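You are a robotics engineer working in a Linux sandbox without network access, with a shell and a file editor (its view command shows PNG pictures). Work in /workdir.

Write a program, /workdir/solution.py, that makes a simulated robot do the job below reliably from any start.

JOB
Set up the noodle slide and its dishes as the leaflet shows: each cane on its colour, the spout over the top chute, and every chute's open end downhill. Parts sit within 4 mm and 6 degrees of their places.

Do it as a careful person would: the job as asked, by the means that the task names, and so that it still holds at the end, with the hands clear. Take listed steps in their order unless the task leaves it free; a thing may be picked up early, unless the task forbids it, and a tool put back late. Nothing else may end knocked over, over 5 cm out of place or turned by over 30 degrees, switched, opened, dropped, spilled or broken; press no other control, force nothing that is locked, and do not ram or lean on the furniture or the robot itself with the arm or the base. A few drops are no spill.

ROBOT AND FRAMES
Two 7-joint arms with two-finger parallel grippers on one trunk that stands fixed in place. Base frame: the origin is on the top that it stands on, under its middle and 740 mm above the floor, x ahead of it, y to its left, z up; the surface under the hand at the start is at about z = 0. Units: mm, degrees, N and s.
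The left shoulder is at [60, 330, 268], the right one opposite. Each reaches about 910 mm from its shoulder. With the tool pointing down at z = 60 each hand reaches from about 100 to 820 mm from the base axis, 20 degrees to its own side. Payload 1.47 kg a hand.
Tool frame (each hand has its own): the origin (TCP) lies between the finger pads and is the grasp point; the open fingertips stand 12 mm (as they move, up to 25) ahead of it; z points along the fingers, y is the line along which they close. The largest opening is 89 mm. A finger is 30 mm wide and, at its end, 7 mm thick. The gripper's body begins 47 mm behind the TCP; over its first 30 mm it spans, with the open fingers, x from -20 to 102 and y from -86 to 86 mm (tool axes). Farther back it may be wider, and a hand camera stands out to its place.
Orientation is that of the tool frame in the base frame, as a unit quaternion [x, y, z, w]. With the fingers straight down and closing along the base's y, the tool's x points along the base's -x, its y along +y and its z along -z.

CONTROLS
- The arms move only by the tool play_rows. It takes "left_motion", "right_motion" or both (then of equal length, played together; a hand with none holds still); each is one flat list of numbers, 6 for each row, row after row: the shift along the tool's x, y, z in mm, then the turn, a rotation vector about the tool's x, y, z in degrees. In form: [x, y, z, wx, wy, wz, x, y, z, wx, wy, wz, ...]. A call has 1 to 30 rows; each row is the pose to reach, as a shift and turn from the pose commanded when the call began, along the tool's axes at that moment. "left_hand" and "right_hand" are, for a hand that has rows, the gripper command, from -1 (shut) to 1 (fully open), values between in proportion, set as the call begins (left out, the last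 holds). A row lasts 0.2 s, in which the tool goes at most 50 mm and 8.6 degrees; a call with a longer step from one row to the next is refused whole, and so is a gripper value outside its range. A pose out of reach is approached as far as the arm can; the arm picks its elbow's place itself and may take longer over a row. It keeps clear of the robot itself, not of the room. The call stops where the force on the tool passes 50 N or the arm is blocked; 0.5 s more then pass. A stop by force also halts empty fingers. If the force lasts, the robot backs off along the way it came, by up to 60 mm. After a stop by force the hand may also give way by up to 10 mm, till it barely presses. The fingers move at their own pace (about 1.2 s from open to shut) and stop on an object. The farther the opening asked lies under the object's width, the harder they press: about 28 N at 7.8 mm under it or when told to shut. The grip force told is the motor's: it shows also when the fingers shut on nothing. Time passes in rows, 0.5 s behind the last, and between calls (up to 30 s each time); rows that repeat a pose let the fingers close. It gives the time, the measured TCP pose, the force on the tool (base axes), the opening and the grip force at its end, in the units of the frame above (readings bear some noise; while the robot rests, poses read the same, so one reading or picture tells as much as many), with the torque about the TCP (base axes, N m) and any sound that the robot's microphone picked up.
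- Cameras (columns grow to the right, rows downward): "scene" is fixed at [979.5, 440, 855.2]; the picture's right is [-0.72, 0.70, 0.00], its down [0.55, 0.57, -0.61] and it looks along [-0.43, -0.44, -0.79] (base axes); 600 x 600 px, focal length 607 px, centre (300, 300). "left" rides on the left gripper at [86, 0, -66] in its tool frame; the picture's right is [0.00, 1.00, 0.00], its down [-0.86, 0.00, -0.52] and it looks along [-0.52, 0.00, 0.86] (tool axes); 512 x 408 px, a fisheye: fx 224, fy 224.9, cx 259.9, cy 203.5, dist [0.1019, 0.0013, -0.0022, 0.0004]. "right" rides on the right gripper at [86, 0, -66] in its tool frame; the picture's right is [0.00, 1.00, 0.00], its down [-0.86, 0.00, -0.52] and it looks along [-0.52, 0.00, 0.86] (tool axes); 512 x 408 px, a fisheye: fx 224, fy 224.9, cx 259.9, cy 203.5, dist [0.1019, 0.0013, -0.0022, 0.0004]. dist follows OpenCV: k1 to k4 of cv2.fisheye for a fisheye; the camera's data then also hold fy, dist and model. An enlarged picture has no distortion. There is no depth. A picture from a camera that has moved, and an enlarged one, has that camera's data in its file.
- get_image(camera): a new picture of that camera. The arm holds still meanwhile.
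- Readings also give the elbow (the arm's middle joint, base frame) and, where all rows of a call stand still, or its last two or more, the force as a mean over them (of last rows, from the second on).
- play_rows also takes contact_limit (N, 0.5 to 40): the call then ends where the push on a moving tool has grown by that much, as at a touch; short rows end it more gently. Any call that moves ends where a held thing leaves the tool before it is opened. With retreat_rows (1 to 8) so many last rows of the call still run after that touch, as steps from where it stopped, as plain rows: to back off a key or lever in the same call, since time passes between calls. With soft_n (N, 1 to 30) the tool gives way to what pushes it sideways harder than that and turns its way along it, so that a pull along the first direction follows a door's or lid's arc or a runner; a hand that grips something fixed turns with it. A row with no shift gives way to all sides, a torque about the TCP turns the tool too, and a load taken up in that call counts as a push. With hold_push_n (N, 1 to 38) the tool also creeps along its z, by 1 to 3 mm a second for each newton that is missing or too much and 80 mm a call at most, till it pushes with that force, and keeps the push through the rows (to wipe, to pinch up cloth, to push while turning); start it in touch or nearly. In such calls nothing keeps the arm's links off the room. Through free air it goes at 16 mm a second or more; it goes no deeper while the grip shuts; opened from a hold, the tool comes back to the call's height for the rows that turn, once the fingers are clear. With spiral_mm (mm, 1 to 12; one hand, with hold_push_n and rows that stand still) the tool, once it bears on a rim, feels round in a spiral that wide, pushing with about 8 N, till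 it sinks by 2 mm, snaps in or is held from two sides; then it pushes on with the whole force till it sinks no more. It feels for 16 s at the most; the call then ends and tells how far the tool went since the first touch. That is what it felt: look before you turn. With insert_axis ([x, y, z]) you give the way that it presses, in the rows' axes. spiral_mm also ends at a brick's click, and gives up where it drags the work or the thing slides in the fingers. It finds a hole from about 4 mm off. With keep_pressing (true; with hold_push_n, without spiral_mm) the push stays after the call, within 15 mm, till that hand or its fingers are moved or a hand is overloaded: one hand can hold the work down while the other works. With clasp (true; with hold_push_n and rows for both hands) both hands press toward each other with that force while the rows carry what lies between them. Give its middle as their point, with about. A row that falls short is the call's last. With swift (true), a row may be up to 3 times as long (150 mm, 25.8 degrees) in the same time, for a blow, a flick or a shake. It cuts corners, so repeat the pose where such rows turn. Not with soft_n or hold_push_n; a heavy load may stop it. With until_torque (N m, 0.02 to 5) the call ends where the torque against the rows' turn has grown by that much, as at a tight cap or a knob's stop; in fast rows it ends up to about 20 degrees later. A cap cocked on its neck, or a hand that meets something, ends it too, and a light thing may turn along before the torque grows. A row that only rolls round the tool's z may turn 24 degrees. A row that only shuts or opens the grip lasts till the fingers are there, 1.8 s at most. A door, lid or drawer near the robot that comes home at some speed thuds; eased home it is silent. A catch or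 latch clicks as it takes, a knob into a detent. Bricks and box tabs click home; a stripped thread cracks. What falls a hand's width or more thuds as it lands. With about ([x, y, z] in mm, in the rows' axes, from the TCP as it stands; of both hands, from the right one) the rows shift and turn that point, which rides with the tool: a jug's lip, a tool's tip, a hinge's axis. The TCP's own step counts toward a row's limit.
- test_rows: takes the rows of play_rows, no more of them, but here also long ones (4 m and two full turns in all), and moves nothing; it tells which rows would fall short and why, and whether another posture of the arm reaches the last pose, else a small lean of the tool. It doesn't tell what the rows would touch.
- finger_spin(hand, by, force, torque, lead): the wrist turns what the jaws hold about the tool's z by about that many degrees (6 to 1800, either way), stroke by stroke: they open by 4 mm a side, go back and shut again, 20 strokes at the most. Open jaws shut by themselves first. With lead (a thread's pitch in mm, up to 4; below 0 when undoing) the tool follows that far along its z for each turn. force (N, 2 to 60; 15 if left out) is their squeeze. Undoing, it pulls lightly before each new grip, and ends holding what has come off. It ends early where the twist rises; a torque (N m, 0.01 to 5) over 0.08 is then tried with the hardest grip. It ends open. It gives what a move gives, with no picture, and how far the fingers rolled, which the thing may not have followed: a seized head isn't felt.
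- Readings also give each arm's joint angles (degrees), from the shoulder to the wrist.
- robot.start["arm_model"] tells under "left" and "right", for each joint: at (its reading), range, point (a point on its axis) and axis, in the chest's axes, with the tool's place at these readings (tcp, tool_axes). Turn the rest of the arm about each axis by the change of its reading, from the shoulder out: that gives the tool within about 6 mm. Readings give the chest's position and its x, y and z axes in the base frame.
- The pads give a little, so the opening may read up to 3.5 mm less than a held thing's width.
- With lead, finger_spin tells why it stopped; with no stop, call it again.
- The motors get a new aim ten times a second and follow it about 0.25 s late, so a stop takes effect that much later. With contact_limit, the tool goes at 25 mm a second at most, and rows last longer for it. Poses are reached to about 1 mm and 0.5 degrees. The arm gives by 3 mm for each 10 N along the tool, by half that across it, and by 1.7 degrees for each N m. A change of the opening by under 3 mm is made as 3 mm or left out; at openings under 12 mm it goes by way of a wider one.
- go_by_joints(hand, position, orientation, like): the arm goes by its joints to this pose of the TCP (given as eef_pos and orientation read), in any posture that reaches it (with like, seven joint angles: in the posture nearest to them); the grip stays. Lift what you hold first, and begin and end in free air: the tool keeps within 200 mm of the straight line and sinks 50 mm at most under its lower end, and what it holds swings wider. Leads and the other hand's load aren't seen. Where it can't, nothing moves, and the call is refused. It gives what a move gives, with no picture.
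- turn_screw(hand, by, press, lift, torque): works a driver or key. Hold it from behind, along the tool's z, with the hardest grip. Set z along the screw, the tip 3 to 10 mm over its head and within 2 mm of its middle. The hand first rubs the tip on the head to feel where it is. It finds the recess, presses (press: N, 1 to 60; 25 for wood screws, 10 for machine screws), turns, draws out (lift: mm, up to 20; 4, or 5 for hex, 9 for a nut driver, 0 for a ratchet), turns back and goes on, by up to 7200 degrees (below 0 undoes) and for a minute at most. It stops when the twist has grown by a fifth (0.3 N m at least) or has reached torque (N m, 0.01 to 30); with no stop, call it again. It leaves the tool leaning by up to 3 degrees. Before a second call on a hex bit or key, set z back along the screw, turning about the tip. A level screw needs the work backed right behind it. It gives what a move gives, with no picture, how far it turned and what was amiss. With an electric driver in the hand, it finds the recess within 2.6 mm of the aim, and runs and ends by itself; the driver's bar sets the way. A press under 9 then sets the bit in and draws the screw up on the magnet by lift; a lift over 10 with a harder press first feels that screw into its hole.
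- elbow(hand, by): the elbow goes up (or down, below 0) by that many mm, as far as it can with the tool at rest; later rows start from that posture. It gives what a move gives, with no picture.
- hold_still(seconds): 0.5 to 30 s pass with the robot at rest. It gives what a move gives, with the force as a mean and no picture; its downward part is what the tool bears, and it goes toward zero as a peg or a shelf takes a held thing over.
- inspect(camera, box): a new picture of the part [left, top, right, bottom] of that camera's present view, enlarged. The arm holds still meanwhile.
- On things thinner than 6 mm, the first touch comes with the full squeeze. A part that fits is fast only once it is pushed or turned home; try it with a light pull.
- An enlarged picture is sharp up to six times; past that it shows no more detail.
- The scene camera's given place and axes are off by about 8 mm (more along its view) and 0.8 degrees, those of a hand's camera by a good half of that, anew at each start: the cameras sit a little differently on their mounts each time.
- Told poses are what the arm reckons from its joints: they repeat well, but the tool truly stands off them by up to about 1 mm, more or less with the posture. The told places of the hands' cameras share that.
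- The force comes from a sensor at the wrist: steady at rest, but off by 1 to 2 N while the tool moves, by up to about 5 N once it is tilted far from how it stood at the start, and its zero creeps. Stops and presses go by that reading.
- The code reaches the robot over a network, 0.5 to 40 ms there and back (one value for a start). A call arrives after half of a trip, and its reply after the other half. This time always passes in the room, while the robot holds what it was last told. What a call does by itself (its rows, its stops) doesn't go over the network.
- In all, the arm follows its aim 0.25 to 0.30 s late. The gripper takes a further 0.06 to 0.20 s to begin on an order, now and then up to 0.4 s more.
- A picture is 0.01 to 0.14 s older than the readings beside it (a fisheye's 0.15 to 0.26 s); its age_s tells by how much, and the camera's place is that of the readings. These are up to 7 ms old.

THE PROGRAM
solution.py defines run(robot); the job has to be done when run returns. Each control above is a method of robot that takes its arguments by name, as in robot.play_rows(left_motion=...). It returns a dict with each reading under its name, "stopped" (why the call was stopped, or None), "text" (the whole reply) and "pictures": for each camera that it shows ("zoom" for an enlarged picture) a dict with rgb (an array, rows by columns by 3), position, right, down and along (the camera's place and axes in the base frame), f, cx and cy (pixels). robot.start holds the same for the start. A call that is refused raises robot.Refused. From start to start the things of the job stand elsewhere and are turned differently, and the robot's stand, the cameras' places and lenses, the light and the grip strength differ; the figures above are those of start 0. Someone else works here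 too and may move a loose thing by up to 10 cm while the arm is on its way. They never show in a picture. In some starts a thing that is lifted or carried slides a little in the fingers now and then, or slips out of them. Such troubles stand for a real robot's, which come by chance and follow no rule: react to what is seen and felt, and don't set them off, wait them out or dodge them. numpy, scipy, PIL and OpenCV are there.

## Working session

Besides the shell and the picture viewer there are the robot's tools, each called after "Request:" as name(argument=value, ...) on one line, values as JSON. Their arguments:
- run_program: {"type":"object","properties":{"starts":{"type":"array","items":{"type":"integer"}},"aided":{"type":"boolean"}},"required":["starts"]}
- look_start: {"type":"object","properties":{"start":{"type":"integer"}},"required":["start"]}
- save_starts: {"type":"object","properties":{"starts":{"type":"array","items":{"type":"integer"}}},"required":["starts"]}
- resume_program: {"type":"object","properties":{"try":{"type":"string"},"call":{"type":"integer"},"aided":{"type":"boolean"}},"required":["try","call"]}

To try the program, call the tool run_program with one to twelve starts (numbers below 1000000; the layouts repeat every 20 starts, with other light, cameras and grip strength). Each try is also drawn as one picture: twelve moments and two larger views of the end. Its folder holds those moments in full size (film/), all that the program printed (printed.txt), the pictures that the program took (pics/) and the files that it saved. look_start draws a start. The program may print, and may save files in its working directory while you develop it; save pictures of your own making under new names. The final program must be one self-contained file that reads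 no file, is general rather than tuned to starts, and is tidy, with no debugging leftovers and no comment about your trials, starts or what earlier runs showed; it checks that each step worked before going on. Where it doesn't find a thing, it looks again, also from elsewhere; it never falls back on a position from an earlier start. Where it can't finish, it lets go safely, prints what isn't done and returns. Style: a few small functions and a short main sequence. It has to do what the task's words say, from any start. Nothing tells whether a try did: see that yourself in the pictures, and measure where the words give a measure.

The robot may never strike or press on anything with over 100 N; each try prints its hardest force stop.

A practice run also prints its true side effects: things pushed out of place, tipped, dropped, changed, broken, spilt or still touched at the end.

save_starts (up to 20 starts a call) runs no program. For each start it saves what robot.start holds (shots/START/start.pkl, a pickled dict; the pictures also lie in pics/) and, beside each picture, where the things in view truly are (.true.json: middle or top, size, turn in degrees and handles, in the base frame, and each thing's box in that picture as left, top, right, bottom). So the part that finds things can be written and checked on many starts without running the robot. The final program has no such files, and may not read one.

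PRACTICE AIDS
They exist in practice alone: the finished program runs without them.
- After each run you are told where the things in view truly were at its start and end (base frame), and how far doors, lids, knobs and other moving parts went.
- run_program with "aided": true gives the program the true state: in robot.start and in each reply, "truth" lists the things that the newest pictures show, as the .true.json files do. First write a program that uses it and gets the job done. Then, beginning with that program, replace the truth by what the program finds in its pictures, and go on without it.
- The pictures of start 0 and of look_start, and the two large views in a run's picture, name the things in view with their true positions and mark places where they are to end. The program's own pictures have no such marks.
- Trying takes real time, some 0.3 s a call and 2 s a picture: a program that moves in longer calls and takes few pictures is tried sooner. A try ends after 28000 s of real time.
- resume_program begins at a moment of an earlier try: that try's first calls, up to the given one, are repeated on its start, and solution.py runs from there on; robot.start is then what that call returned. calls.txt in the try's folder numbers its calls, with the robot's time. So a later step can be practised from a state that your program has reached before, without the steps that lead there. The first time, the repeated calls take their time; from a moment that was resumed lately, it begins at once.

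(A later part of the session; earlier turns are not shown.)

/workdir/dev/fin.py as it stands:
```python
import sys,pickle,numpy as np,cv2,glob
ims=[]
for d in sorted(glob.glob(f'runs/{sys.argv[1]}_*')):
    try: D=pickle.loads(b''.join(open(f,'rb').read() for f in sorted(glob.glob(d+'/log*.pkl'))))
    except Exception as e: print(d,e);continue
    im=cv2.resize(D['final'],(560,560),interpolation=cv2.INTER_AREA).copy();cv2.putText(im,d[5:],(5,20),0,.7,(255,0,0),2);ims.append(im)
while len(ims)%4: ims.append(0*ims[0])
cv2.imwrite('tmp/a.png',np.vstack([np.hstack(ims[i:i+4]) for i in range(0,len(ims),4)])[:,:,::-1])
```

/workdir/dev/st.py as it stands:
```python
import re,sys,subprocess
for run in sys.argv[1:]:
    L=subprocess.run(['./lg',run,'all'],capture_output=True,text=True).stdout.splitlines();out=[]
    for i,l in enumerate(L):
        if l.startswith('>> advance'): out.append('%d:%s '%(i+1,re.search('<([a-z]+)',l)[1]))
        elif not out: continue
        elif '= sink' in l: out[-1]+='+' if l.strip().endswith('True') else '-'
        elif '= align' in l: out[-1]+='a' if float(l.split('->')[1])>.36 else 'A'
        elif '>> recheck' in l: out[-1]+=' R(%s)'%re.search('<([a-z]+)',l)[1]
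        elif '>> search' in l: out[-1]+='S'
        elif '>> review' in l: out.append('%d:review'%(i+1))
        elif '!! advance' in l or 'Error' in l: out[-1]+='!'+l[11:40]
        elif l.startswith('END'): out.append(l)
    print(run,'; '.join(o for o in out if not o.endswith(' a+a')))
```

Request:
run_program(starts=[90,93,78,79,83,69,71,72,74,76,81,97])

```text
start 90: the program ran to its end; ended at 1191 s after 706 calls; force stops 0; side effects: none; picture: runs/026_start90/film.png
truly, at the start (base frame, mm): noodle slide base middle [555.0, -34.0, 18.0], turned -177.0 degrees; basin middle [587.0, -251.0, 23.0], turned 92.0 degrees; draining basket middle [619.0, -397.0, 28.0], turned 148.0 degrees; dipping cup middle [482.0, -235.0, 29.0], turned 92.0 degrees; dipping cup middle [485.0, -315.0, 29.0], turned 92.0 degrees; ginger pot middle [469.0, -410.0, 22.0], turned 41.0 degrees; pot lid middle [321.0, -384.0, 15.0], turned -41.0 degrees; yellow banded cane middle [361.0, 229.0, 31.0], turned 22.0 degrees; yellow banded cane middle [502.0, 168.0, 31.0], turned 70.0 degrees; bamboo chute middle [625.0, 275.0, 36.0], turned 90.0 degrees; blue banded cane middle [259.0, 333.0, 48.0], turned 112.0 degrees; blue banded cane middle [439.0, 322.0, 54.0], turned -75.0 degrees; bamboo chute middle [557.0, 275.0, 36.0], turned 90.0 degrees; red banded cane middle [380.0, 335.0, 76.0], turned 90.0 degrees; red banded cane middle [425.0, 375.0, 76.0], turned 90.0 degrees; bamboo chute middle [497.0, 317.0, 35.0], turned 92.0 degrees
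truly, at the end (base frame, mm): noodle slide base middle [555.0, -34.0, 18.0], turned -177.0 degrees; basin middle [630.0, 30.0, 33.0], turned -35.0 degrees; draining basket middle [630.0, 29.0, 42.0], turned -52.0 degrees; dipping cup middle [584.0, -53.0, 39.0], turned -146.0 degrees; dipping cup middle [513.0, -37.0, 39.0], turned -12.0 degrees; ginger pot middle [655.0, -57.0, 32.0], turned 70.0 degrees; pot lid middle [655.0, -57.0, 55.0], turned -105.0 degrees; yellow banded cane middle [554.0, 43.0, 41.0], turned 154.0 degrees; yellow banded cane middle [474.0, 39.0, 41.0], turned 118.0 degrees; bamboo chute middle [514.0, 41.0, 83.0], turned 2.0 degrees; blue banded cane middle [452.0, -14.0, 64.0], turned 1.0 degrees; blue banded cane middle [456.0, -94.0, 64.0], turned 25.0 degrees; bamboo chute middle [454.0, -54.0, 128.0], turned 93.0 degrees; red banded cane middle [509.0, -117.0, 86.0], turned 80.0 degrees; red banded cane middle [589.0, -113.0, 86.0], turned -68.0 degrees; bamboo chute middle [550.0, -115.0, 173.0], turned -177.0 degrees
basket: it was not where it had been seen
The noodle slide is set up.

start 93: the program ran to its end; ended at 1202 s after 707 calls; force stops 0; side effects: none; picture: runs/026_start93/film.png
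truly, at the start (base frame, mm): noodle slide base middle [508.0, -72.0, 18.0], turned -85.0 degrees; basin middle [622.0, -319.0, 23.0], turned 1.0 degrees; draining basket middle [600.0, -425.0, 28.0], turned 90.0 degrees; dipping cup middle [509.0, -277.0, 29.0], turned -136.0 degrees; dipping cup middle [495.0, -365.0, 29.0], turned 90.0 degrees; ginger pot middle [457.0, -429.0, 22.0], turned -86.0 degrees; pot lid middle [400.0, -445.0, 20.0], turned 90.0 degrees; yellow banded cane middle [291.0, 185.0, 25.0], turned 82.0 degrees; yellow banded cane middle [372.0, 364.0, 25.0], turned -18.0 degrees; bamboo chute middle [631.0, 226.0, 36.0], turned 90.0 degrees; blue banded cane middle [372.0, 131.0, 54.0], turned 91.0 degrees; blue banded cane middle [434.0, 211.0, 54.0], turned 146.0 degrees; bamboo chute middle [564.0, 266.0, 35.0], turned -80.0 degrees; red banded cane middle [385.0, 284.0, 76.0], turned 90.0 degrees; red banded cane middle [430.0, 324.0, 76.0], turned 90.0 degrees; bamboo chute middle [495.0, 225.0, 36.0], turned 90.0 degrees
truly, at the end (base frame, mm): noodle slide base middle [508.0, -72.0, 18.0], turned -85.0 degrees; basin middle [442.0, -1.0, 33.0], turned 128.0 degrees; draining basket middle [441.0, -1.0, 42.0], turned -161.0 degrees; dipping cup middle [512.0, -115.0, 39.0], turned 131.0 degrees; dipping cup middle [525.0, -43.0, 39.0], turned 16.0 degrees; ginger pot middle [527.0, 28.0, 32.0], turned -16.0 degrees; pot lid middle [527.0, 28.0, 55.0], turned 66.0 degrees; yellow banded cane middle [431.0, -77.0, 41.0], turned 123.0 degrees; yellow banded cane middle [438.0, -157.0, 41.0], turned -102.0 degrees; bamboo chute middle [589.0, -75.0, 173.0], turned -85.0 degrees; blue banded cane middle [492.0, -176.0, 64.0],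 turned -148.0 degrees; blue banded cane middle [572.0, -169.0, 64.0], turned 175.0 degrees; bamboo chute middle [435.0, -117.0, 83.0], turned 95.0 degrees; red banded cane middle [592.0, -115.0, 86.0], turned 124.0 degrees; red banded cane middle [585.0, -36.0, 86.0], turned -178.0 degrees; bamboo chute middle [532.0, -173.0, 128.0], turned -175.0 degrees
The noodle slide is set up.

start 78: the program ran to its end; ended at 1183 s after 730 calls; force stops 0; side effects: none; picture: runs/026_start78/film.png
truly, at the start (base frame, mm): noodle slide base middle [547.0, -68.0, 18.0], turned 98.0 degrees; basin middle [600.0, -305.0, 23.0], turned 90.0 degrees; draining basket middle [600.0, -425.0, 28.0], turned 90.0 degrees; dipping cup middle [495.0, -285.0, 29.0], turned 90.0 degrees; dipping cup middle [465.0, -373.0, 29.0], turned 66.0 degrees; ginger pot middle [496.0, -462.0, 22.0], turned -99.0 degrees; pot lid middle [379.0, -429.0, 20.0], turned -134.0 degrees; yellow banded cane middle [294.0, 240.0, 25.0], turned -155.0 degrees; yellow banded cane middle [425.0, 165.0, 31.0], turned 90.0 degrees; bamboo chute middle [625.0, 225.0, 36.0], turned 90.0 degrees; blue banded cane middle [377.0, 183.0, 54.0], turned 87.0 degrees; blue banded cane middle [426.0, 275.0, 54.0], turned 27.0 degrees; bamboo chute middle [557.0, 225.0, 36.0], turned 90.0 degrees; red banded cane middle [380.0, 285.0, 76.0], turned 90.0 degrees; red banded cane middle [425.0, 325.0, 76.0], turned 90.0 degrees; bamboo chute middle [489.0, 225.0, 36.0], turned 90.0 degrees
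truly, at the end (base frame, mm): noodle slide base middle [548.0, -67.0, 18.0], turned 98.0 degrees; basin middle [619.0, -135.0, 33.0], turned 60.0 degrees; draining basket middle [620.0, -134.0, 42.0], turned -134.0 degrees; dipping cup middle [533.0, -98.0, 39.0], turned 100.0 degrees; dipping cup middle [542.0, -25.0, 39.0], turned -130.0 degrees; ginger pot middle [536.0, -168.0, 32.0], turned -138.0 degrees; pot lid middle [536.0, -169.0, 55.0], turned -82.0 degrees; yellow banded cane middle [625.0, -59.0, 41.0], turned 1.0 degrees; yellow banded cane middle [613.0, 21.0, 41.0], turned 33.0 degrees; bamboo chute middle [619.0, -19.0, 83.0], turned -82.0 degrees; blue banded cane middle [479.0, 25.0, 64.0], turned 135.0 degrees; blue banded cane middle [558.0, 37.0, 64.0], turned -96.0 degrees; bamboo chute middle [467.0, -69.0, 173.0], turned 98.0 degrees; red banded cane middle [462.0, -29.0, 86.0], turned 96.0 degrees; red banded cane middle [473.0, -109.0, 86.0], turned 49.0 degrees; bamboo chute middle [519.0, 31.0, 128.0], turned 8.0 degrees
cup: it was not where it had been seen
The noodle slide is set up.

start 79: the program ran to its end; ended at 1677 s after 917 calls; force stops 0; side effects: none; picture: runs/026_start79/film.png
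truly, at the start (base frame, mm): noodle slide base middle [582.0, -125.0, 18.0], turned -92.0 degrees; basin middle [650.0, -355.0, 23.0], turned 90.0 degrees; draining basket middle [650.0, -475.0, 28.0], turned 90.0 degrees; dipping cup middle [545.0, -335.0, 29.0], turned 90.0 degrees; dipping cup middle [515.0, -431.0, 29.0], turned -159.0 degrees; ginger pot middle [441.0, -510.0, 22.0], turned -151.0 degrees; pot lid middle [363.0, -482.0, 14.0], turned -5.0 degrees; yellow banded cane middle [337.0, 175.0, 25.0], turned -89.0 degrees; yellow banded cane middle [475.0, 115.0, 31.0], turned 90.0 degrees; bamboo chute middle [675.0, 175.0, 36.0], turned 90.0 degrees; blue banded cane middle [317.0, 116.0, 48.0], turned -27.0 degrees; blue banded cane middle [482.0, 163.0, 54.0], turned -156.0 degrees; bamboo chute middle [607.0, 175.0, 36.0], turned 90.0 degrees; red banded cane middle [430.0, 235.0, 76.0], turned 90.0 degrees; red banded cane middle [475.0, 275.0, 76.0], turned 90.0 degrees; bamboo chute middle [539.0, 175.0, 36.0], turned 90.0 degrees
truly, at the end (base frame, mm): noodle slide base middle [582.0, -125.0, 18.0], turned -92.0 degrees; basin middle [524.0, -45.0, 33.0], turned -84.0 degrees; draining basket middle [524.0, -45.0, 42.0], turned -79.0 degrees; dipping cup middle [581.0, -167.0, 39.0], turned 144.0 degrees; dipping cup middle [603.0, -98.0, 39.0], turned 8.0 degrees; ginger pot middle [613.0, -27.0, 32.0], turned -35.0 degrees; pot lid middle [613.0, -27.0, 55.0], turned -3.0 degrees; yellow banded cane middle [502.0, -200.0, 41.0], turned -60.0 degrees; yellow banded cane middle [505.0, -120.0, 41.0], turned -78.0 degrees; bamboo chute middle [504.0, -160.0, 83.0], turned 88.0 degrees; blue banded cane middle [554.0, -225.0, 64.0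], turned -7.0 degrees; blue banded cane middle [633.0, -228.0, 64.0], turned -6.0 degrees; bamboo chute middle [662.0, -137.0, 173.0], turned -92.0 degrees; red banded cane middle [663.0, -97.0, 86.0], turned 19.0 degrees; red banded cane middle [660.0, -177.0, 86.0], turned -112.0 degrees; bamboo chute middle [594.0, -227.0, 128.0], turned 178.0 degrees
basket: the fingers did not get hold of it
yellow cane: no hand can take it
yellow cane: no hand can take it
yellow cane: no hand can take it
yellow cane: no hand can take it
yellow cane: no hand can take it
yellow cane: no hand can take it
yellow cane: no hand can take it
yellow cane: it is not to be found
spout: the fingers did not get hold of it
The noodle slide is set up.

start 83: the program ran to its end; ended at 1270 s after 753 calls; force stops 0; side effects: none; picture: runs/026_start83/film.png
truly, at the start (base frame, mm): noodle slide base middle [570.0, -16.0, 18.0], turned 97.0 degrees; basin middle [650.0, -255.0, 23.0], turned 90.0 degrees; draining basket middle [647.0, -392.0, 28.0], turned 43.0 degrees; dipping cup middle [521.0, -247.0, 29.0], turned 107.0 degrees; dipping cup middle [545.0, -315.0, 29.0], turned 90.0 degrees; ginger pot middle [519.0, -383.0, 22.0], turned -126.0 degrees; pot lid middle [450.0, -395.0, 20.0], turned 90.0 degrees; yellow banded cane middle [428.0, 237.0, 31.0], turned 175.0 degrees; yellow banded cane middle [475.0, 215.0, 31.0], turned 90.0 degrees; bamboo chute middle [675.0, 275.0, 36.0], turned 90.0 degrees; blue banded cane middle [318.0, 286.0, 48.0], turned -88.0 degrees; blue banded cane middle [475.0, 295.0, 54.0], turned 90.0 degrees; bamboo chute middle [607.0, 275.0, 36.0], turned 90.0 degrees; red banded cane middle [430.0, 335.0, 76.0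], turned 90.0 degrees; red banded cane middle [475.0, 375.0, 76.0], turned 90.0 degrees; bamboo chute middle [539.0, 275.0, 36.0], turned 90.0 degrees
truly, at the end (base frame, mm): noodle slide base middle [570.0, -16.0, 18.0], turned 97.0 degrees; basin middle [640.0, -86.0, 33.0], turned 30.0 degrees; draining basket middle [640.0, -85.0, 42.0], turned 105.0 degrees; dipping cup middle [554.0, -46.0, 39.0], turned -86.0 degrees; dipping cup middle [566.0, 26.0, 39.0], turned -10.0 degrees; ginger pot middle [556.0, -116.0, 32.0], turned -84.0 degrees; pot lid middle [555.0, -116.0, 55.0], turned 134.0 degrees; yellow banded cane middle [647.0, -9.0, 41.0], turned 178.0 degrees; yellow banded cane middle [638.0, 71.0, 41.0], turned 36.0 degrees; bamboo chute middle [643.0, 31.0, 83.0], turned -83.0 degrees; blue banded cane middle [584.0, 89.0, 64.0], turned 45.0 degrees; blue banded cane middle [504.0, 80.0, 64.0], turned 154.0 degrees; bamboo chute middle [490.0, -15.0, 173.0], turned 96.0 degrees; red banded cane middle [494.0, -54.0, 86.0], turned 110.0 degrees; red banded cane middle [485.0, 25.0, 86.0], turned 97.0 degrees; bamboo chute middle [544.0, 84.0, 128.0], turned 7.0 degrees
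The noodle slide is set up.

start 69: the program ran to its end; ended at 1422 s after 876 calls; force stops 0; side effects: none; picture: runs/026_start69/film.png
truly, at the start (base frame, mm): noodle slide base middle [566.0, -59.0, 18.0], turned 92.0 degrees; basin middle [656.0, -300.0, 23.0], turned -14.0 degrees; draining basket middle [646.0, -443.0, 28.0], turned -106.0 degrees; dipping cup middle [524.0, -306.0, 29.0], turned -86.0 degrees; dipping cup middle [533.0, -371.0, 29.0], turned 85.0 degrees; ginger pot middle [552.0, -446.0, 22.0], turned -50.0 degrees; pot lid middle [431.0, -442.0, 20.0], turned 85.0 degrees; yellow banded cane middle [331.0, 236.0, 25.0], turned -138.0 degrees; yellow banded cane middle [488.0, 136.0, 31.0], turned -175.0 degrees; bamboo chute middle [670.0, 238.0, 36.0], turned 93.0 degrees; blue banded cane middle [407.0, 240.0, 54.0], turned 141.0 degrees; blue banded cane middle [479.0, 230.0, 54.0], turned 119.0 degrees; bamboo chute middle [602.0, 235.0, 36.0], turned 93.0 degrees; red banded cane middle [423.0, 287.0, 76.0], turned 93.0 degrees; red banded cane middle [466.0, 329.0, 76.0], turned 93.0 degrees; bamboo chute middle [534.0, 232.0, 36.0], turned 93.0 degrees
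truly, at the end (base frame, mm): noodle slide base middle [566.0, -59.0, 18.0], turned 92.0 degrees; basin middle [629.0, -134.0, 33.0], turned 29.0 degrees; draining basket middle [629.0, -134.0, 42.0], turned 143.0 degrees; dipping cup middle [565.0, -16.0, 39.0], turned -116.0 degrees; dipping cup middle [548.0, -88.0, 39.0], turned -17.0 degrees; ginger pot middle [542.0, -158.0, 32.0], turned -40.0 degrees; pot lid middle [543.0, -157.0, 55.0], turned -56.0 degrees; yellow banded cane middle [641.0, 22.0, 41.0], turned -55.0 degrees; yellow banded cane middle [643.0, -58.0, 41.0], turned 48.0 degrees; bamboo chute middle [642.0, -19.0, 83.0], turned -88.0 degrees; blue banded cane middle [508.0, 42.0, 64.0], turned 140.0 degrees; blue banded cane middle [588.0, 44.0, 64.0], turned -102.0 degrees; bamboo chute middle [548.0, 42.0, 128.0], turned 1.0 degrees; red banded cane middle [485.0, -11.0, 86.0], turned 111.0 degrees; red banded cane middle [487.0, -91.0, 86.0], turned -38.0 degrees; bamboo chute middle [486.0, -51.0, 173.0], turned 92.0 degrees
lid: it slipped out of the fingers
chute: the fingers did not get hold of it
blue cane: it slipped out of the fingers
The noodle slide is set up.

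start 71: the program ran to its end; ended at 1243 s after 721 calls; force stops 0; side effects: none; picture: runs/026_start71/film.png
truly, at the start (base frame, mm): noodle slide base middle [614.0, -20.0, 18.0], turned 86.0 degrees; basin middle [650.0, -255.0, 23.0], turned 90.0 degrees; draining basket middle [642.0, -407.0, 28.0], turned -79.0 degrees; dipping cup middle [525.0, -217.0, 29.0], turned 173.0 degrees; dipping cup middle [545.0, -315.0, 29.0], turned 90.0 degrees; ginger pot middle [541.0, -370.0, 22.0], turned -89.0 degrees; pot lid middle [450.0, -395.0, 20.0], turned 90.0 degrees; yellow banded cane middle [379.0, 252.0, 25.0], turned -62.0 degrees; yellow banded cane middle [475.0, 215.0, 31.0], turned 90.0 degrees; bamboo chute middle [675.0, 275.0, 36.0], turned 90.0 degrees; blue banded cane middle [421.0, 189.0, 54.0], turned 158.0 degrees; blue banded cane middle [470.0, 334.0, 54.0], turned 98.0 degrees; bamboo chute middle [607.0, 275.0, 36.0], turned 90.0 degrees; red banded cane middle [430.0, 335.0, 76.0], turned 90.0 degrees; red banded cane middle [475.0, 375.0, 76.0], turned 90.0 degrees; bamboo chute middle [539.0, 275.0, 36.0], turned 90.0 degrees
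truly, at the end (base frame, mm): noodle slide base middle [614.0, -20.0, 18.0], turned 86.0 degrees; basin middle [669.0, -101.0, 33.0], turned -132.0 degrees; draining basket middle [669.0, -100.0, 42.0], turned -50.0 degrees; dipping cup middle [593.0, -46.0, 39.0], turned -42.0 degrees; dipping cup middle [618.0, 22.0, 39.0], turned -92.0 degrees; ginger pot middle [581.0, -115.0, 32.0], turned -49.0 degrees; pot lid middle [581.0, -115.0, 55.0], turned 119.0 degrees; yellow banded cane middle [697.0, 52.0, 41.0], turned 29.0 degrees; yellow banded cane middle [691.0, -27.0, 41.0], turned 113.0 degrees; bamboo chute middle [694.0, 13.0, 83.0], turned -94.0 degrees; blue banded cane middle [567.0, 86.0, 64.0], turned 134.0 degrees; blue banded cane middle [647.0, 80.0, 64.0], turned -15.0 degrees; bamboo chute middle [607.0, 83.0, 128.0], turned -4.0 degrees; red banded cane middle [532.0, -44.0, 86.0], turned -132.0 degrees; red banded cane middle [538.0, 36.0, 86.0], turned 114.0 degrees; bamboo chute middle [535.0, -4.0, 173.0], turned 86.0 degrees
The noodle slide is set up.

start 72: the program ran to its end; ended at 1147 s after 695 calls; force stops 0; side effects: none; picture: runs/026_start72/film.png
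truly, at the start (base frame, mm): noodle slide base middle [558.0, -19.0, 18.0], turned 94.0 degrees; basin middle [650.0, -255.0, 23.0], turned 90.0 degrees; draining basket middle [678.0, -398.0, 28.0], turned 18.0 degrees; dipping cup middle [514.0, -222.0, 29.0], turned 67.0 degrees; dipping cup middle [539.0, -336.0, 29.0], turned -9.0 degrees; ginger pot middle [521.0, -416.0, 22.0], turned -106.0 degrees; pot lid middle [450.0, -395.0, 20.0], turned 90.0 degrees; yellow banded cane middle [430.0, 175.0, 31.0], turned 90.0 degrees; yellow banded cane middle [475.0, 215.0, 31.0], turned 90.0 degrees; bamboo chute middle [675.0, 275.0, 36.0], turned 90.0 degrees; blue banded cane middle [319.0, 293.0, 48.0], turned -84.0 degrees; blue banded cane middle [475.0, 295.0, 54.0], turned 90.0 degrees; bamboo chute middle [607.0, 275.0, 36.0], turned 90.0 degrees; red banded cane middle [430.0, 335.0, 76.0], turned 90.0 degrees; red banded cane middle [475.0, 375.0, 76.0], turned 90.0 degrees; bamboo chute middle [539.0, 275.0, 36.0], turned 90.0 degrees
truly, at the end (base frame, mm): noodle slide base middle [558.0, -19.0, 18.0], turned 94.0 degrees; basin middle [625.0, -92.0, 33.0], turned -91.0 degrees; draining basket middle [625.0, -92.0, 42.0], turned 155.0 degrees; dipping cup middle [556.0, 22.0, 39.0], turned 74.0 degrees; dipping cup middle [541.0, -48.0, 39.0], turned 178.0 degrees; ginger pot middle [539.0, -118.0, 32.0], turned 28.0 degrees; pot lid middle [539.0, -118.0, 55.0], turned -128.0 degrees; yellow banded cane middle [630.0, 64.0, 41.0], turned -148.0 degrees; yellow banded cane middle [636.0, -16.0, 41.0], turned -26.0 degrees; bamboo chute middle [633.0, 24.0, 83.0], turned -86.0 degrees; blue banded cane middle [577.0, 84.0, 64.0], turned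 154.0 degrees; blue banded cane middle [497.0, 79.0, 64.0], turned 19.0 degrees; bamboo chute middle [537.0, 81.0, 128.0], turned 3.0 degrees; red banded cane middle [480.0, -54.0, 86.0], turned -139.0 degrees; red banded cane middle [475.0, 26.0, 86.0], turned 107.0 degrees; bamboo chute middle [478.0, -14.0, 173.0], turned 94.0 degrees
chute: it was not where it had been seen
The noodle slide is set up.

start 74: the program ran to its end; ended at 1119 s after 666 calls; force stops 0; side effects: none; picture: runs/026_start74/film.png
truly, at the start (base frame, mm): noodle slide base middle [586.0, -13.0, 18.0], turned 89.0 degrees; basin middle [650.0, -255.0, 23.0], turned 90.0 degrees; draining basket middle [651.0, -386.0, 28.0], turned -17.0 degrees; dipping cup middle [545.0, -235.0, 29.0], turned 90.0 degrees; dipping cup middle [542.0, -329.0, 29.0], turned 153.0 degrees; ginger pot middle [511.0, -394.0, 22.0], turned 88.0 degrees; pot lid middle [417.0, -390.0, 20.0], turned -33.0 degrees; yellow banded cane middle [361.0, 323.0, 25.0], turned -70.0 degrees; yellow banded cane middle [481.0, 216.0, 31.0], turned 90.0 degrees; bamboo chute middle [681.0, 277.0, 36.0], turned 90.0 degrees; blue banded cane middle [418.0, 185.0, 54.0], turned 177.0 degrees; blue banded cane middle [484.0, 259.0, 54.0], turned 60.0 degrees; bamboo chute middle [613.0, 277.0, 36.0], turned 90.0 degrees; red banded cane middle [436.0, 336.0, 76.0], turned 90.0 degrees; red banded cane middle [480.0, 376.0, 76.0], turned 90.0 degrees; bamboo chute middle [545.0, 277.0, 36.0], turned 90.0 degrees
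truly, at the end (base frame, mm): noodle slide base middle [586.0, -13.0, 18.0], turned 89.0 degrees; basin middle [647.0, -91.0, 33.0], turned 64.0 degrees; draining basket middle [647.0, -92.0, 42.0], turned 84.0 degrees; dipping cup middle [587.0, 30.0, 39.0], turned 180.0 degrees; dipping cup middle [566.0, -41.0, 39.0], turned -117.0 degrees; ginger pot middle [558.0, -110.0, 32.0], turned 106.0 degrees; pot lid middle [558.0, -111.0, 55.0], turned 68.0 degrees; yellow banded cane middle [665.0, 64.0, 41.0], turned -141.0 degrees; yellow banded cane middle [663.0, -16.0, 41.0], turned -68.0 degrees; bamboo chute middle [664.0, 24.0, 83.0], turned -91.0 degrees; blue banded cane middle [613.0, 89.0, 64.0], turned 149.0 degrees; blue banded cane middle [533.0, 90.0, 64.0], turned 156.0 degrees; bamboo chute middle [573.0, 89.0, 128.0], turned -1.0 degrees; red banded cane middle [505.0, -41.0, 86.0], turned -176.0 degrees; red banded cane middle [507.0, 39.0, 86.0], turned 94.0 degrees; bamboo chute middle [506.0, -1.0, 173.0], turned 89.0 degrees
The noodle slide is set up.

start 76: the program ran to its end; ended at 1091 s after 641 calls; force stops 0; side effects: none; picture: runs/026_start76/film.png
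truly, at the start (base frame, mm): noodle slide base middle [550.0, -20.0, 18.0], turned 90.0 degrees; basin middle [635.0, -240.0, 23.0], turned 91.0 degrees; draining basket middle [671.0, -390.0, 28.0], turned 136.0 degrees; dipping cup middle [530.0, -222.0, 29.0], turned 91.0 degrees; dipping cup middle [531.0, -302.0, 29.0], turned 91.0 degrees; ginger pot middle [521.0, -366.0, 22.0], turned -63.0 degrees; pot lid middle [437.0, -383.0, 20.0], turned 91.0 degrees; yellow banded cane middle [455.0, 256.0, 31.0], turned -4.0 degrees; yellow banded cane middle [572.0, 133.0, 25.0], turned -178.0 degrees; bamboo chute middle [675.0, 275.0, 36.0], turned 90.0 degrees; blue banded cane middle [332.0, 330.0, 48.0], turned 174.0 degrees; blue banded cane middle [475.0, 295.0, 54.0], turned 90.0 degrees; bamboo chute middle [607.0, 275.0, 36.0], turned 90.0 degrees; red banded cane middle [430.0, 335.0, 76.0], turned 90.0 degrees; red banded cane middle [475.0, 375.0, 76.0], turned 90.0 degrees; bamboo chute middle [539.0, 275.0, 36.0], turned 90.0 degrees
truly, at the end (base frame, mm): noodle slide base middle [551.0, -20.0, 18.0], turned 90.0 degrees; basin middle [612.0, -98.0, 33.0], turned 84.0 degrees; draining basket middle [611.0, -98.0, 42.0], turned -58.0 degrees; dipping cup middle [551.0, 22.0, 39.0], turned -155.0 degrees; dipping cup middle [531.0, -48.0, 39.0], turned -98.0 degrees; ginger pot middle [524.0, -119.0, 32.0], turned -21.0 degrees; pot lid middle [524.0, -119.0, 55.0], turned -45.0 degrees; yellow banded cane middle [628.0, -22.0, 41.0], turned -179.0 degrees; yellow banded cane middle [628.0, 58.0, 41.0], turned -101.0 degrees; bamboo chute middle [628.0, 18.0, 83.0], turned -90.0 degrees; blue banded cane middle [575.0, 82.0, 64.0], turned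 -36.0 degrees; blue banded cane middle [495.0, 82.0, 64.0], turned 18.0 degrees; bamboo chute middle [536.0, 82.0, 128.0], turned 0.0 degrees; red banded cane middle [471.0, 30.0, 86.0], turned 82.0 degrees; red banded cane middle [471.0, -50.0, 86.0], turned 113.0 degrees; bamboo chute middle [471.0, -11.0, 173.0], turned 90.0 degrees
The noodle slide is set up.

start 81: the program ran to its end; ended at 1184 s after 707 calls; force stops 0; side effects: none; picture: runs/026_start81/film.png
truly, at the start (base frame, mm): noodle slide base middle [598.0, -27.0, 18.0], turned 93.0 degrees; basin middle [650.0, -255.0, 23.0], turned 90.0 degrees; draining basket middle [670.0, -386.0, 28.0], turned 100.0 degrees; dipping cup middle [545.0, -235.0, 29.0], turned 90.0 degrees; dipping cup middle [562.0, -337.0, 29.0], turned 170.0 degrees; ginger pot middle [542.0, -415.0, 22.0], turned 52.0 degrees; pot lid middle [450.0, -395.0, 20.0], turned 90.0 degrees; yellow banded cane middle [415.0, 189.0, 31.0], turned -146.0 degrees; yellow banded cane middle [475.0, 215.0, 31.0], turned 90.0 degrees; bamboo chute middle [675.0, 275.0, 36.0], turned 90.0 degrees; blue banded cane middle [268.0, 276.0, 48.0], turned -68.0 degrees; blue banded cane middle [475.0, 295.0, 54.0], turned 90.0 degrees; bamboo chute middle [607.0, 275.0, 36.0], turned 90.0 degrees; red banded cane middle [430.0, 335.0, 76.0], turned 90.0 degrees; red banded cane middle [475.0, 375.0, 76.0], turned 90.0 degrees; bamboo chute middle [539.0, 275.0, 36.0], turned 90.0 degrees
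truly, at the end (base frame, mm): noodle slide base middle [598.0, -27.0, 18.0], turned 93.0 degrees; basin middle [664.0, -101.0, 33.0], turned 83.0 degrees; draining basket middle [663.0, -100.0, 42.0], turned 80.0 degrees; dipping cup middle [597.0, 15.0, 39.0], turned 154.0 degrees; dipping cup middle [580.0, -56.0, 39.0], turned -11.0 degrees; ginger pot middle [577.0, -126.0, 32.0], turned 46.0 degrees; pot lid middle [577.0, -126.0, 55.0], turned -148.0 degrees; yellow banded cane middle [671.0, 55.0, 41.0], turned 167.0 degrees; yellow banded cane middle [675.0, -25.0, 41.0], turned -46.0 degrees; bamboo chute middle [518.0, -21.0, 173.0], turned 93.0 degrees; blue banded cane middle [618.0, 76.0, 64.0], turned 82.0 degrees; blue banded cane middle [539.0, 72.0, 64.0], turned -168.0 degrees; bamboo chute middle [674.0, 15.0, 83.0], turned -87.0 degrees; red banded cane middle [516.0, 19.0, 86.0], turned 130.0 degrees; red banded cane middle [520.0, -61.0, 86.0], turned 117.0 degrees; bamboo chute middle [579.0, 74.0, 128.0], turned 3.0 degrees
The noodle slide is set up.

start 97: the program ran to its end; ended at 1150 s after 704 calls; force stops 0; side effects: none; picture: runs/026_start97/film.png
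truly, at the start (base frame, mm): noodle slide base middle [572.0, -14.0, 18.0], turned 91.0 degrees; basin middle [658.0, -261.0, 23.0], turned 91.0 degrees; draining basket middle [658.0, -405.0, 28.0], turned -33.0 degrees; dipping cup middle [519.0, -229.0, 29.0], turned 135.0 degrees; dipping cup middle [508.0, -331.0, 29.0], turned -173.0 degrees; ginger pot middle [521.0, -409.0, 22.0], turned -30.0 degrees; pot lid middle [442.0, -386.0, 20.0], turned -8.0 degrees; yellow banded cane middle [348.0, 292.0, 25.0], turned 15.0 degrees; yellow banded cane middle [475.0, 215.0, 31.0], turned 90.0 degrees; bamboo chute middle [675.0, 275.0, 36.0], turned 90.0 degrees; blue banded cane middle [416.0, 229.0, 54.0], turned -125.0 degrees; blue banded cane middle [475.0, 295.0, 54.0], turned 90.0 degrees; bamboo chute middle [607.0, 275.0, 36.0], turned 90.0 degrees; red banded cane middle [430.0, 335.0, 76.0], turned 90.0 degrees; red banded cane middle [475.0, 375.0, 76.0], turned 90.0 degrees; bamboo chute middle [539.0, 275.0, 36.0], turned 90.0 degrees
truly, at the end (base frame, mm): noodle slide base middle [573.0, -14.0, 18.0], turned 92.0 degrees; basin middle [635.0, -89.0, 33.0], turned 113.0 degrees; draining basket middle [634.0, -88.0, 42.0], turned 20.0 degrees; dipping cup middle [572.0, 28.0, 39.0], turned -99.0 degrees; dipping cup middle [553.0, -42.0, 39.0], turned 167.0 degrees; ginger pot middle [549.0, -113.0, 32.0], turned -4.0 degrees; pot lid middle [549.0, -113.0, 55.0], turned 34.0 degrees; yellow banded cane middle [650.0, -14.0, 41.0], turned 176.0 degrees; yellow banded cane middle [648.0, 66.0, 41.0], turned 19.0 degrees; bamboo chute middle [649.0, 26.0, 83.0], turned -89.0 degrees; blue banded cane middle [515.0, 87.0, 64.0], turned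 62.0 degrees; blue banded cane middle [595.0, 89.0, 64.0], turned -54.0 degrees; bamboo chute middle [555.0, 88.0, 128.0], turned 1.0 degrees; red banded cane middle [491.0, 34.0, 86.0], turned 70.0 degrees; red banded cane middle [493.0, -46.0, 86.0], turned 163.0 degrees; bamboo chute middle [493.0, -6.0, 173.0], turned 92.0 degrees
The noodle slide is set up.
```

```bash
cd /workdir; ./py dev/st.py $(ls runs | grep 026_) | cut -c1-700; grep -h '^END' runs/026_*/log.txt | cut -c1-120; grep -ho '<leaflet[^>]*>' runs/026_*/log.txt | paste - - ; grep -c ' elbow ' runs/026_*/log.txt | tr '\n' ' '; grep -c '^        miss' runs/026_*/log.txt | tr '\n' ' '; ./py dev/fin.py 026
```

```text
END cpu 388.15 mem 585 leaflet <leaflet [347.6 -87.1   6.8  -0.   -0.    0.6] > real 2683.39
END cpu 369.84 mem 524 leaflet <leaflet [360.1 -19.2   6.2   0.1   0.1  -2. ] > real 2467.63
END cpu 313.82 mem 399 leaflet <leaflet [367.7 -24.2   7.6   0.5   0.   -2.9] > real 2337.96
END cpu 316.93 mem 401 leaflet <leaflet [354.2  20.3   5.6   0.    0.    4.8] > real 2244.74
END cpu 303.40 mem 399 leaflet <leaflet [361.4 -37.3   6.4   0.2   0.1   1.2] > real 2203.02
END cpu 328.37 mem 410 leaflet <leaflet [312.1 -61.2   6.5  -0.7   0.1  -0.2] > real 2360.20
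END cpu 1025.14 mem 525 leaflet <leaflet [ 347.7 -177.3    6.1   -0.2   -0.1    4.9] > real 3656.25
END cpu 312.97 mem 505 leaflet <leaflet [367.7 -11.8   7.7   0.6   0.1  -3.4] > real 2250.94
END cpu 368.09 mem 540 leaflet <leaflet [369.1  27.    6.4  -0.6   0.1   2. ] > real 2459.62
END cpu 330.42 mem 399 leaflet <leaflet [314.5  29.9   5.8   0.2   0.2   3.7] > real 2386.04
END cpu 336.56 mem 474 leaflet <leaflet [323.  -79.4   7.1  -0.4   0.4   0.2] > real 2393.32
END cpu 335.27 mem 487 leaflet <leaflet [356.8 -15.3   7.   -0.3   0.1  -0.7] > real 2348.70
<leaflet [345.6 -84.7   6.8  -0.   -0.    0.5] >	<leaflet [347.6 -87.1   6.8  -0.   -0.    0.6] >
<leaflet [359.2 -21.    6.2   0.1   0.1  -2.1] >	<leaflet [360.1 -19.2   6.2   0.1   0.1  -2. ] >
<leaflet [365.5 -22.9   7.6   0.5   0.   -2.8] >	<leaflet [367.7 -24.2   7.6   0.5   0.   -2.9] >
<leaflet [352.1  20.6   5.6   0.    0.    4.8] >	<leaflet [354.2  20.3   5.6   0.    0.    4.8] >
<leaflet [359.8 -36.6   6.4   0.2   0.1   1.1] >	<leaflet [361.4 -37.3   6.4   0.2   0.1   1.2] >
<leaflet [312.4 -61.4   6.5  -0.7   0.1  -0.2] >	<leaflet [312.1 -61.2   6.5  -0.7   0.1  -0.2] >
<leaflet [ 346.7 -175.9    6.1   -0.2   -0.1    5. ] >	<leaflet [ 347.7 -177.3    6.1   -0.2   -0.1    4.9] >
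<leaflet [365.7 -10.6   7.8   0.6   0.1  -3.4] >	<leaflet [367.7 -11.8   7.7   0.6   0.1  -3.4] >
<leaflet [369.   16.7   6.4  -0.6   0.1   1.8] >	<leaflet [369.1  27.    6.4  -0.6   0.1   2. ] >
<leaflet [309.6  50.    5.8   0.2   0.2   2.9] >	<leaflet [314.5  29.9   5.8   0.2   0.2   3.7] >
<leaflet [308.1 -78.6   7.   -0.4   0.4  -3.9] >	<leaflet [323.  -79.4   7.1  -0.4   0.4   0.2] >
<leaflet [354.7 -13.6   6.9  -0.3   0.1  -0.8] >	<leaflet [356.8 -15.3   7.   -0.3   0.1  -0.7] >
runs/026_start69/log.txt:0 runs/026_start71/log.txt:0 runs/026_start72/log.txt:0 runs/026_start74/log.txt:0 runs/026_start76/log.txt:0 runs/026_start78/log.txt:0 runs/026_start79/log.txt:0 runs/026_start81/log.txt:0 runs/026_start83/log.txt:0 runs/026_start90/log.txt:1 runs/026_start93/log.txt:1 runs/026_start97/log.txt:0 runs/026_start69/log.txt:0 runs/026_start71/log.txt:0 runs/026_start72/log.txt:0 runs/026_start74/log.txt:0 runs/026_start76/log.txt:0 runs/026_start78/log.txt:0 runs/026_start79/log.txt:0 runs/026_start81/log.txt:0 runs/026_start83/log.txt:0 runs/026_start90/log.txt:0 runs/026_start93/log.txt:0 runs/026_start97/log.txt:0 Traceback (most recent call last):
  File "/workdir/dev/st.py", line 8, in <module>
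    elif '= align' in l: out[-1]+='a' if float(l.split('->')[1])>.36 else 'A'
                                         ~~~~~^^^^^^^^^^^^^^^^^^
ValueError: could not convert string to float: ' 0.80 m407'
```

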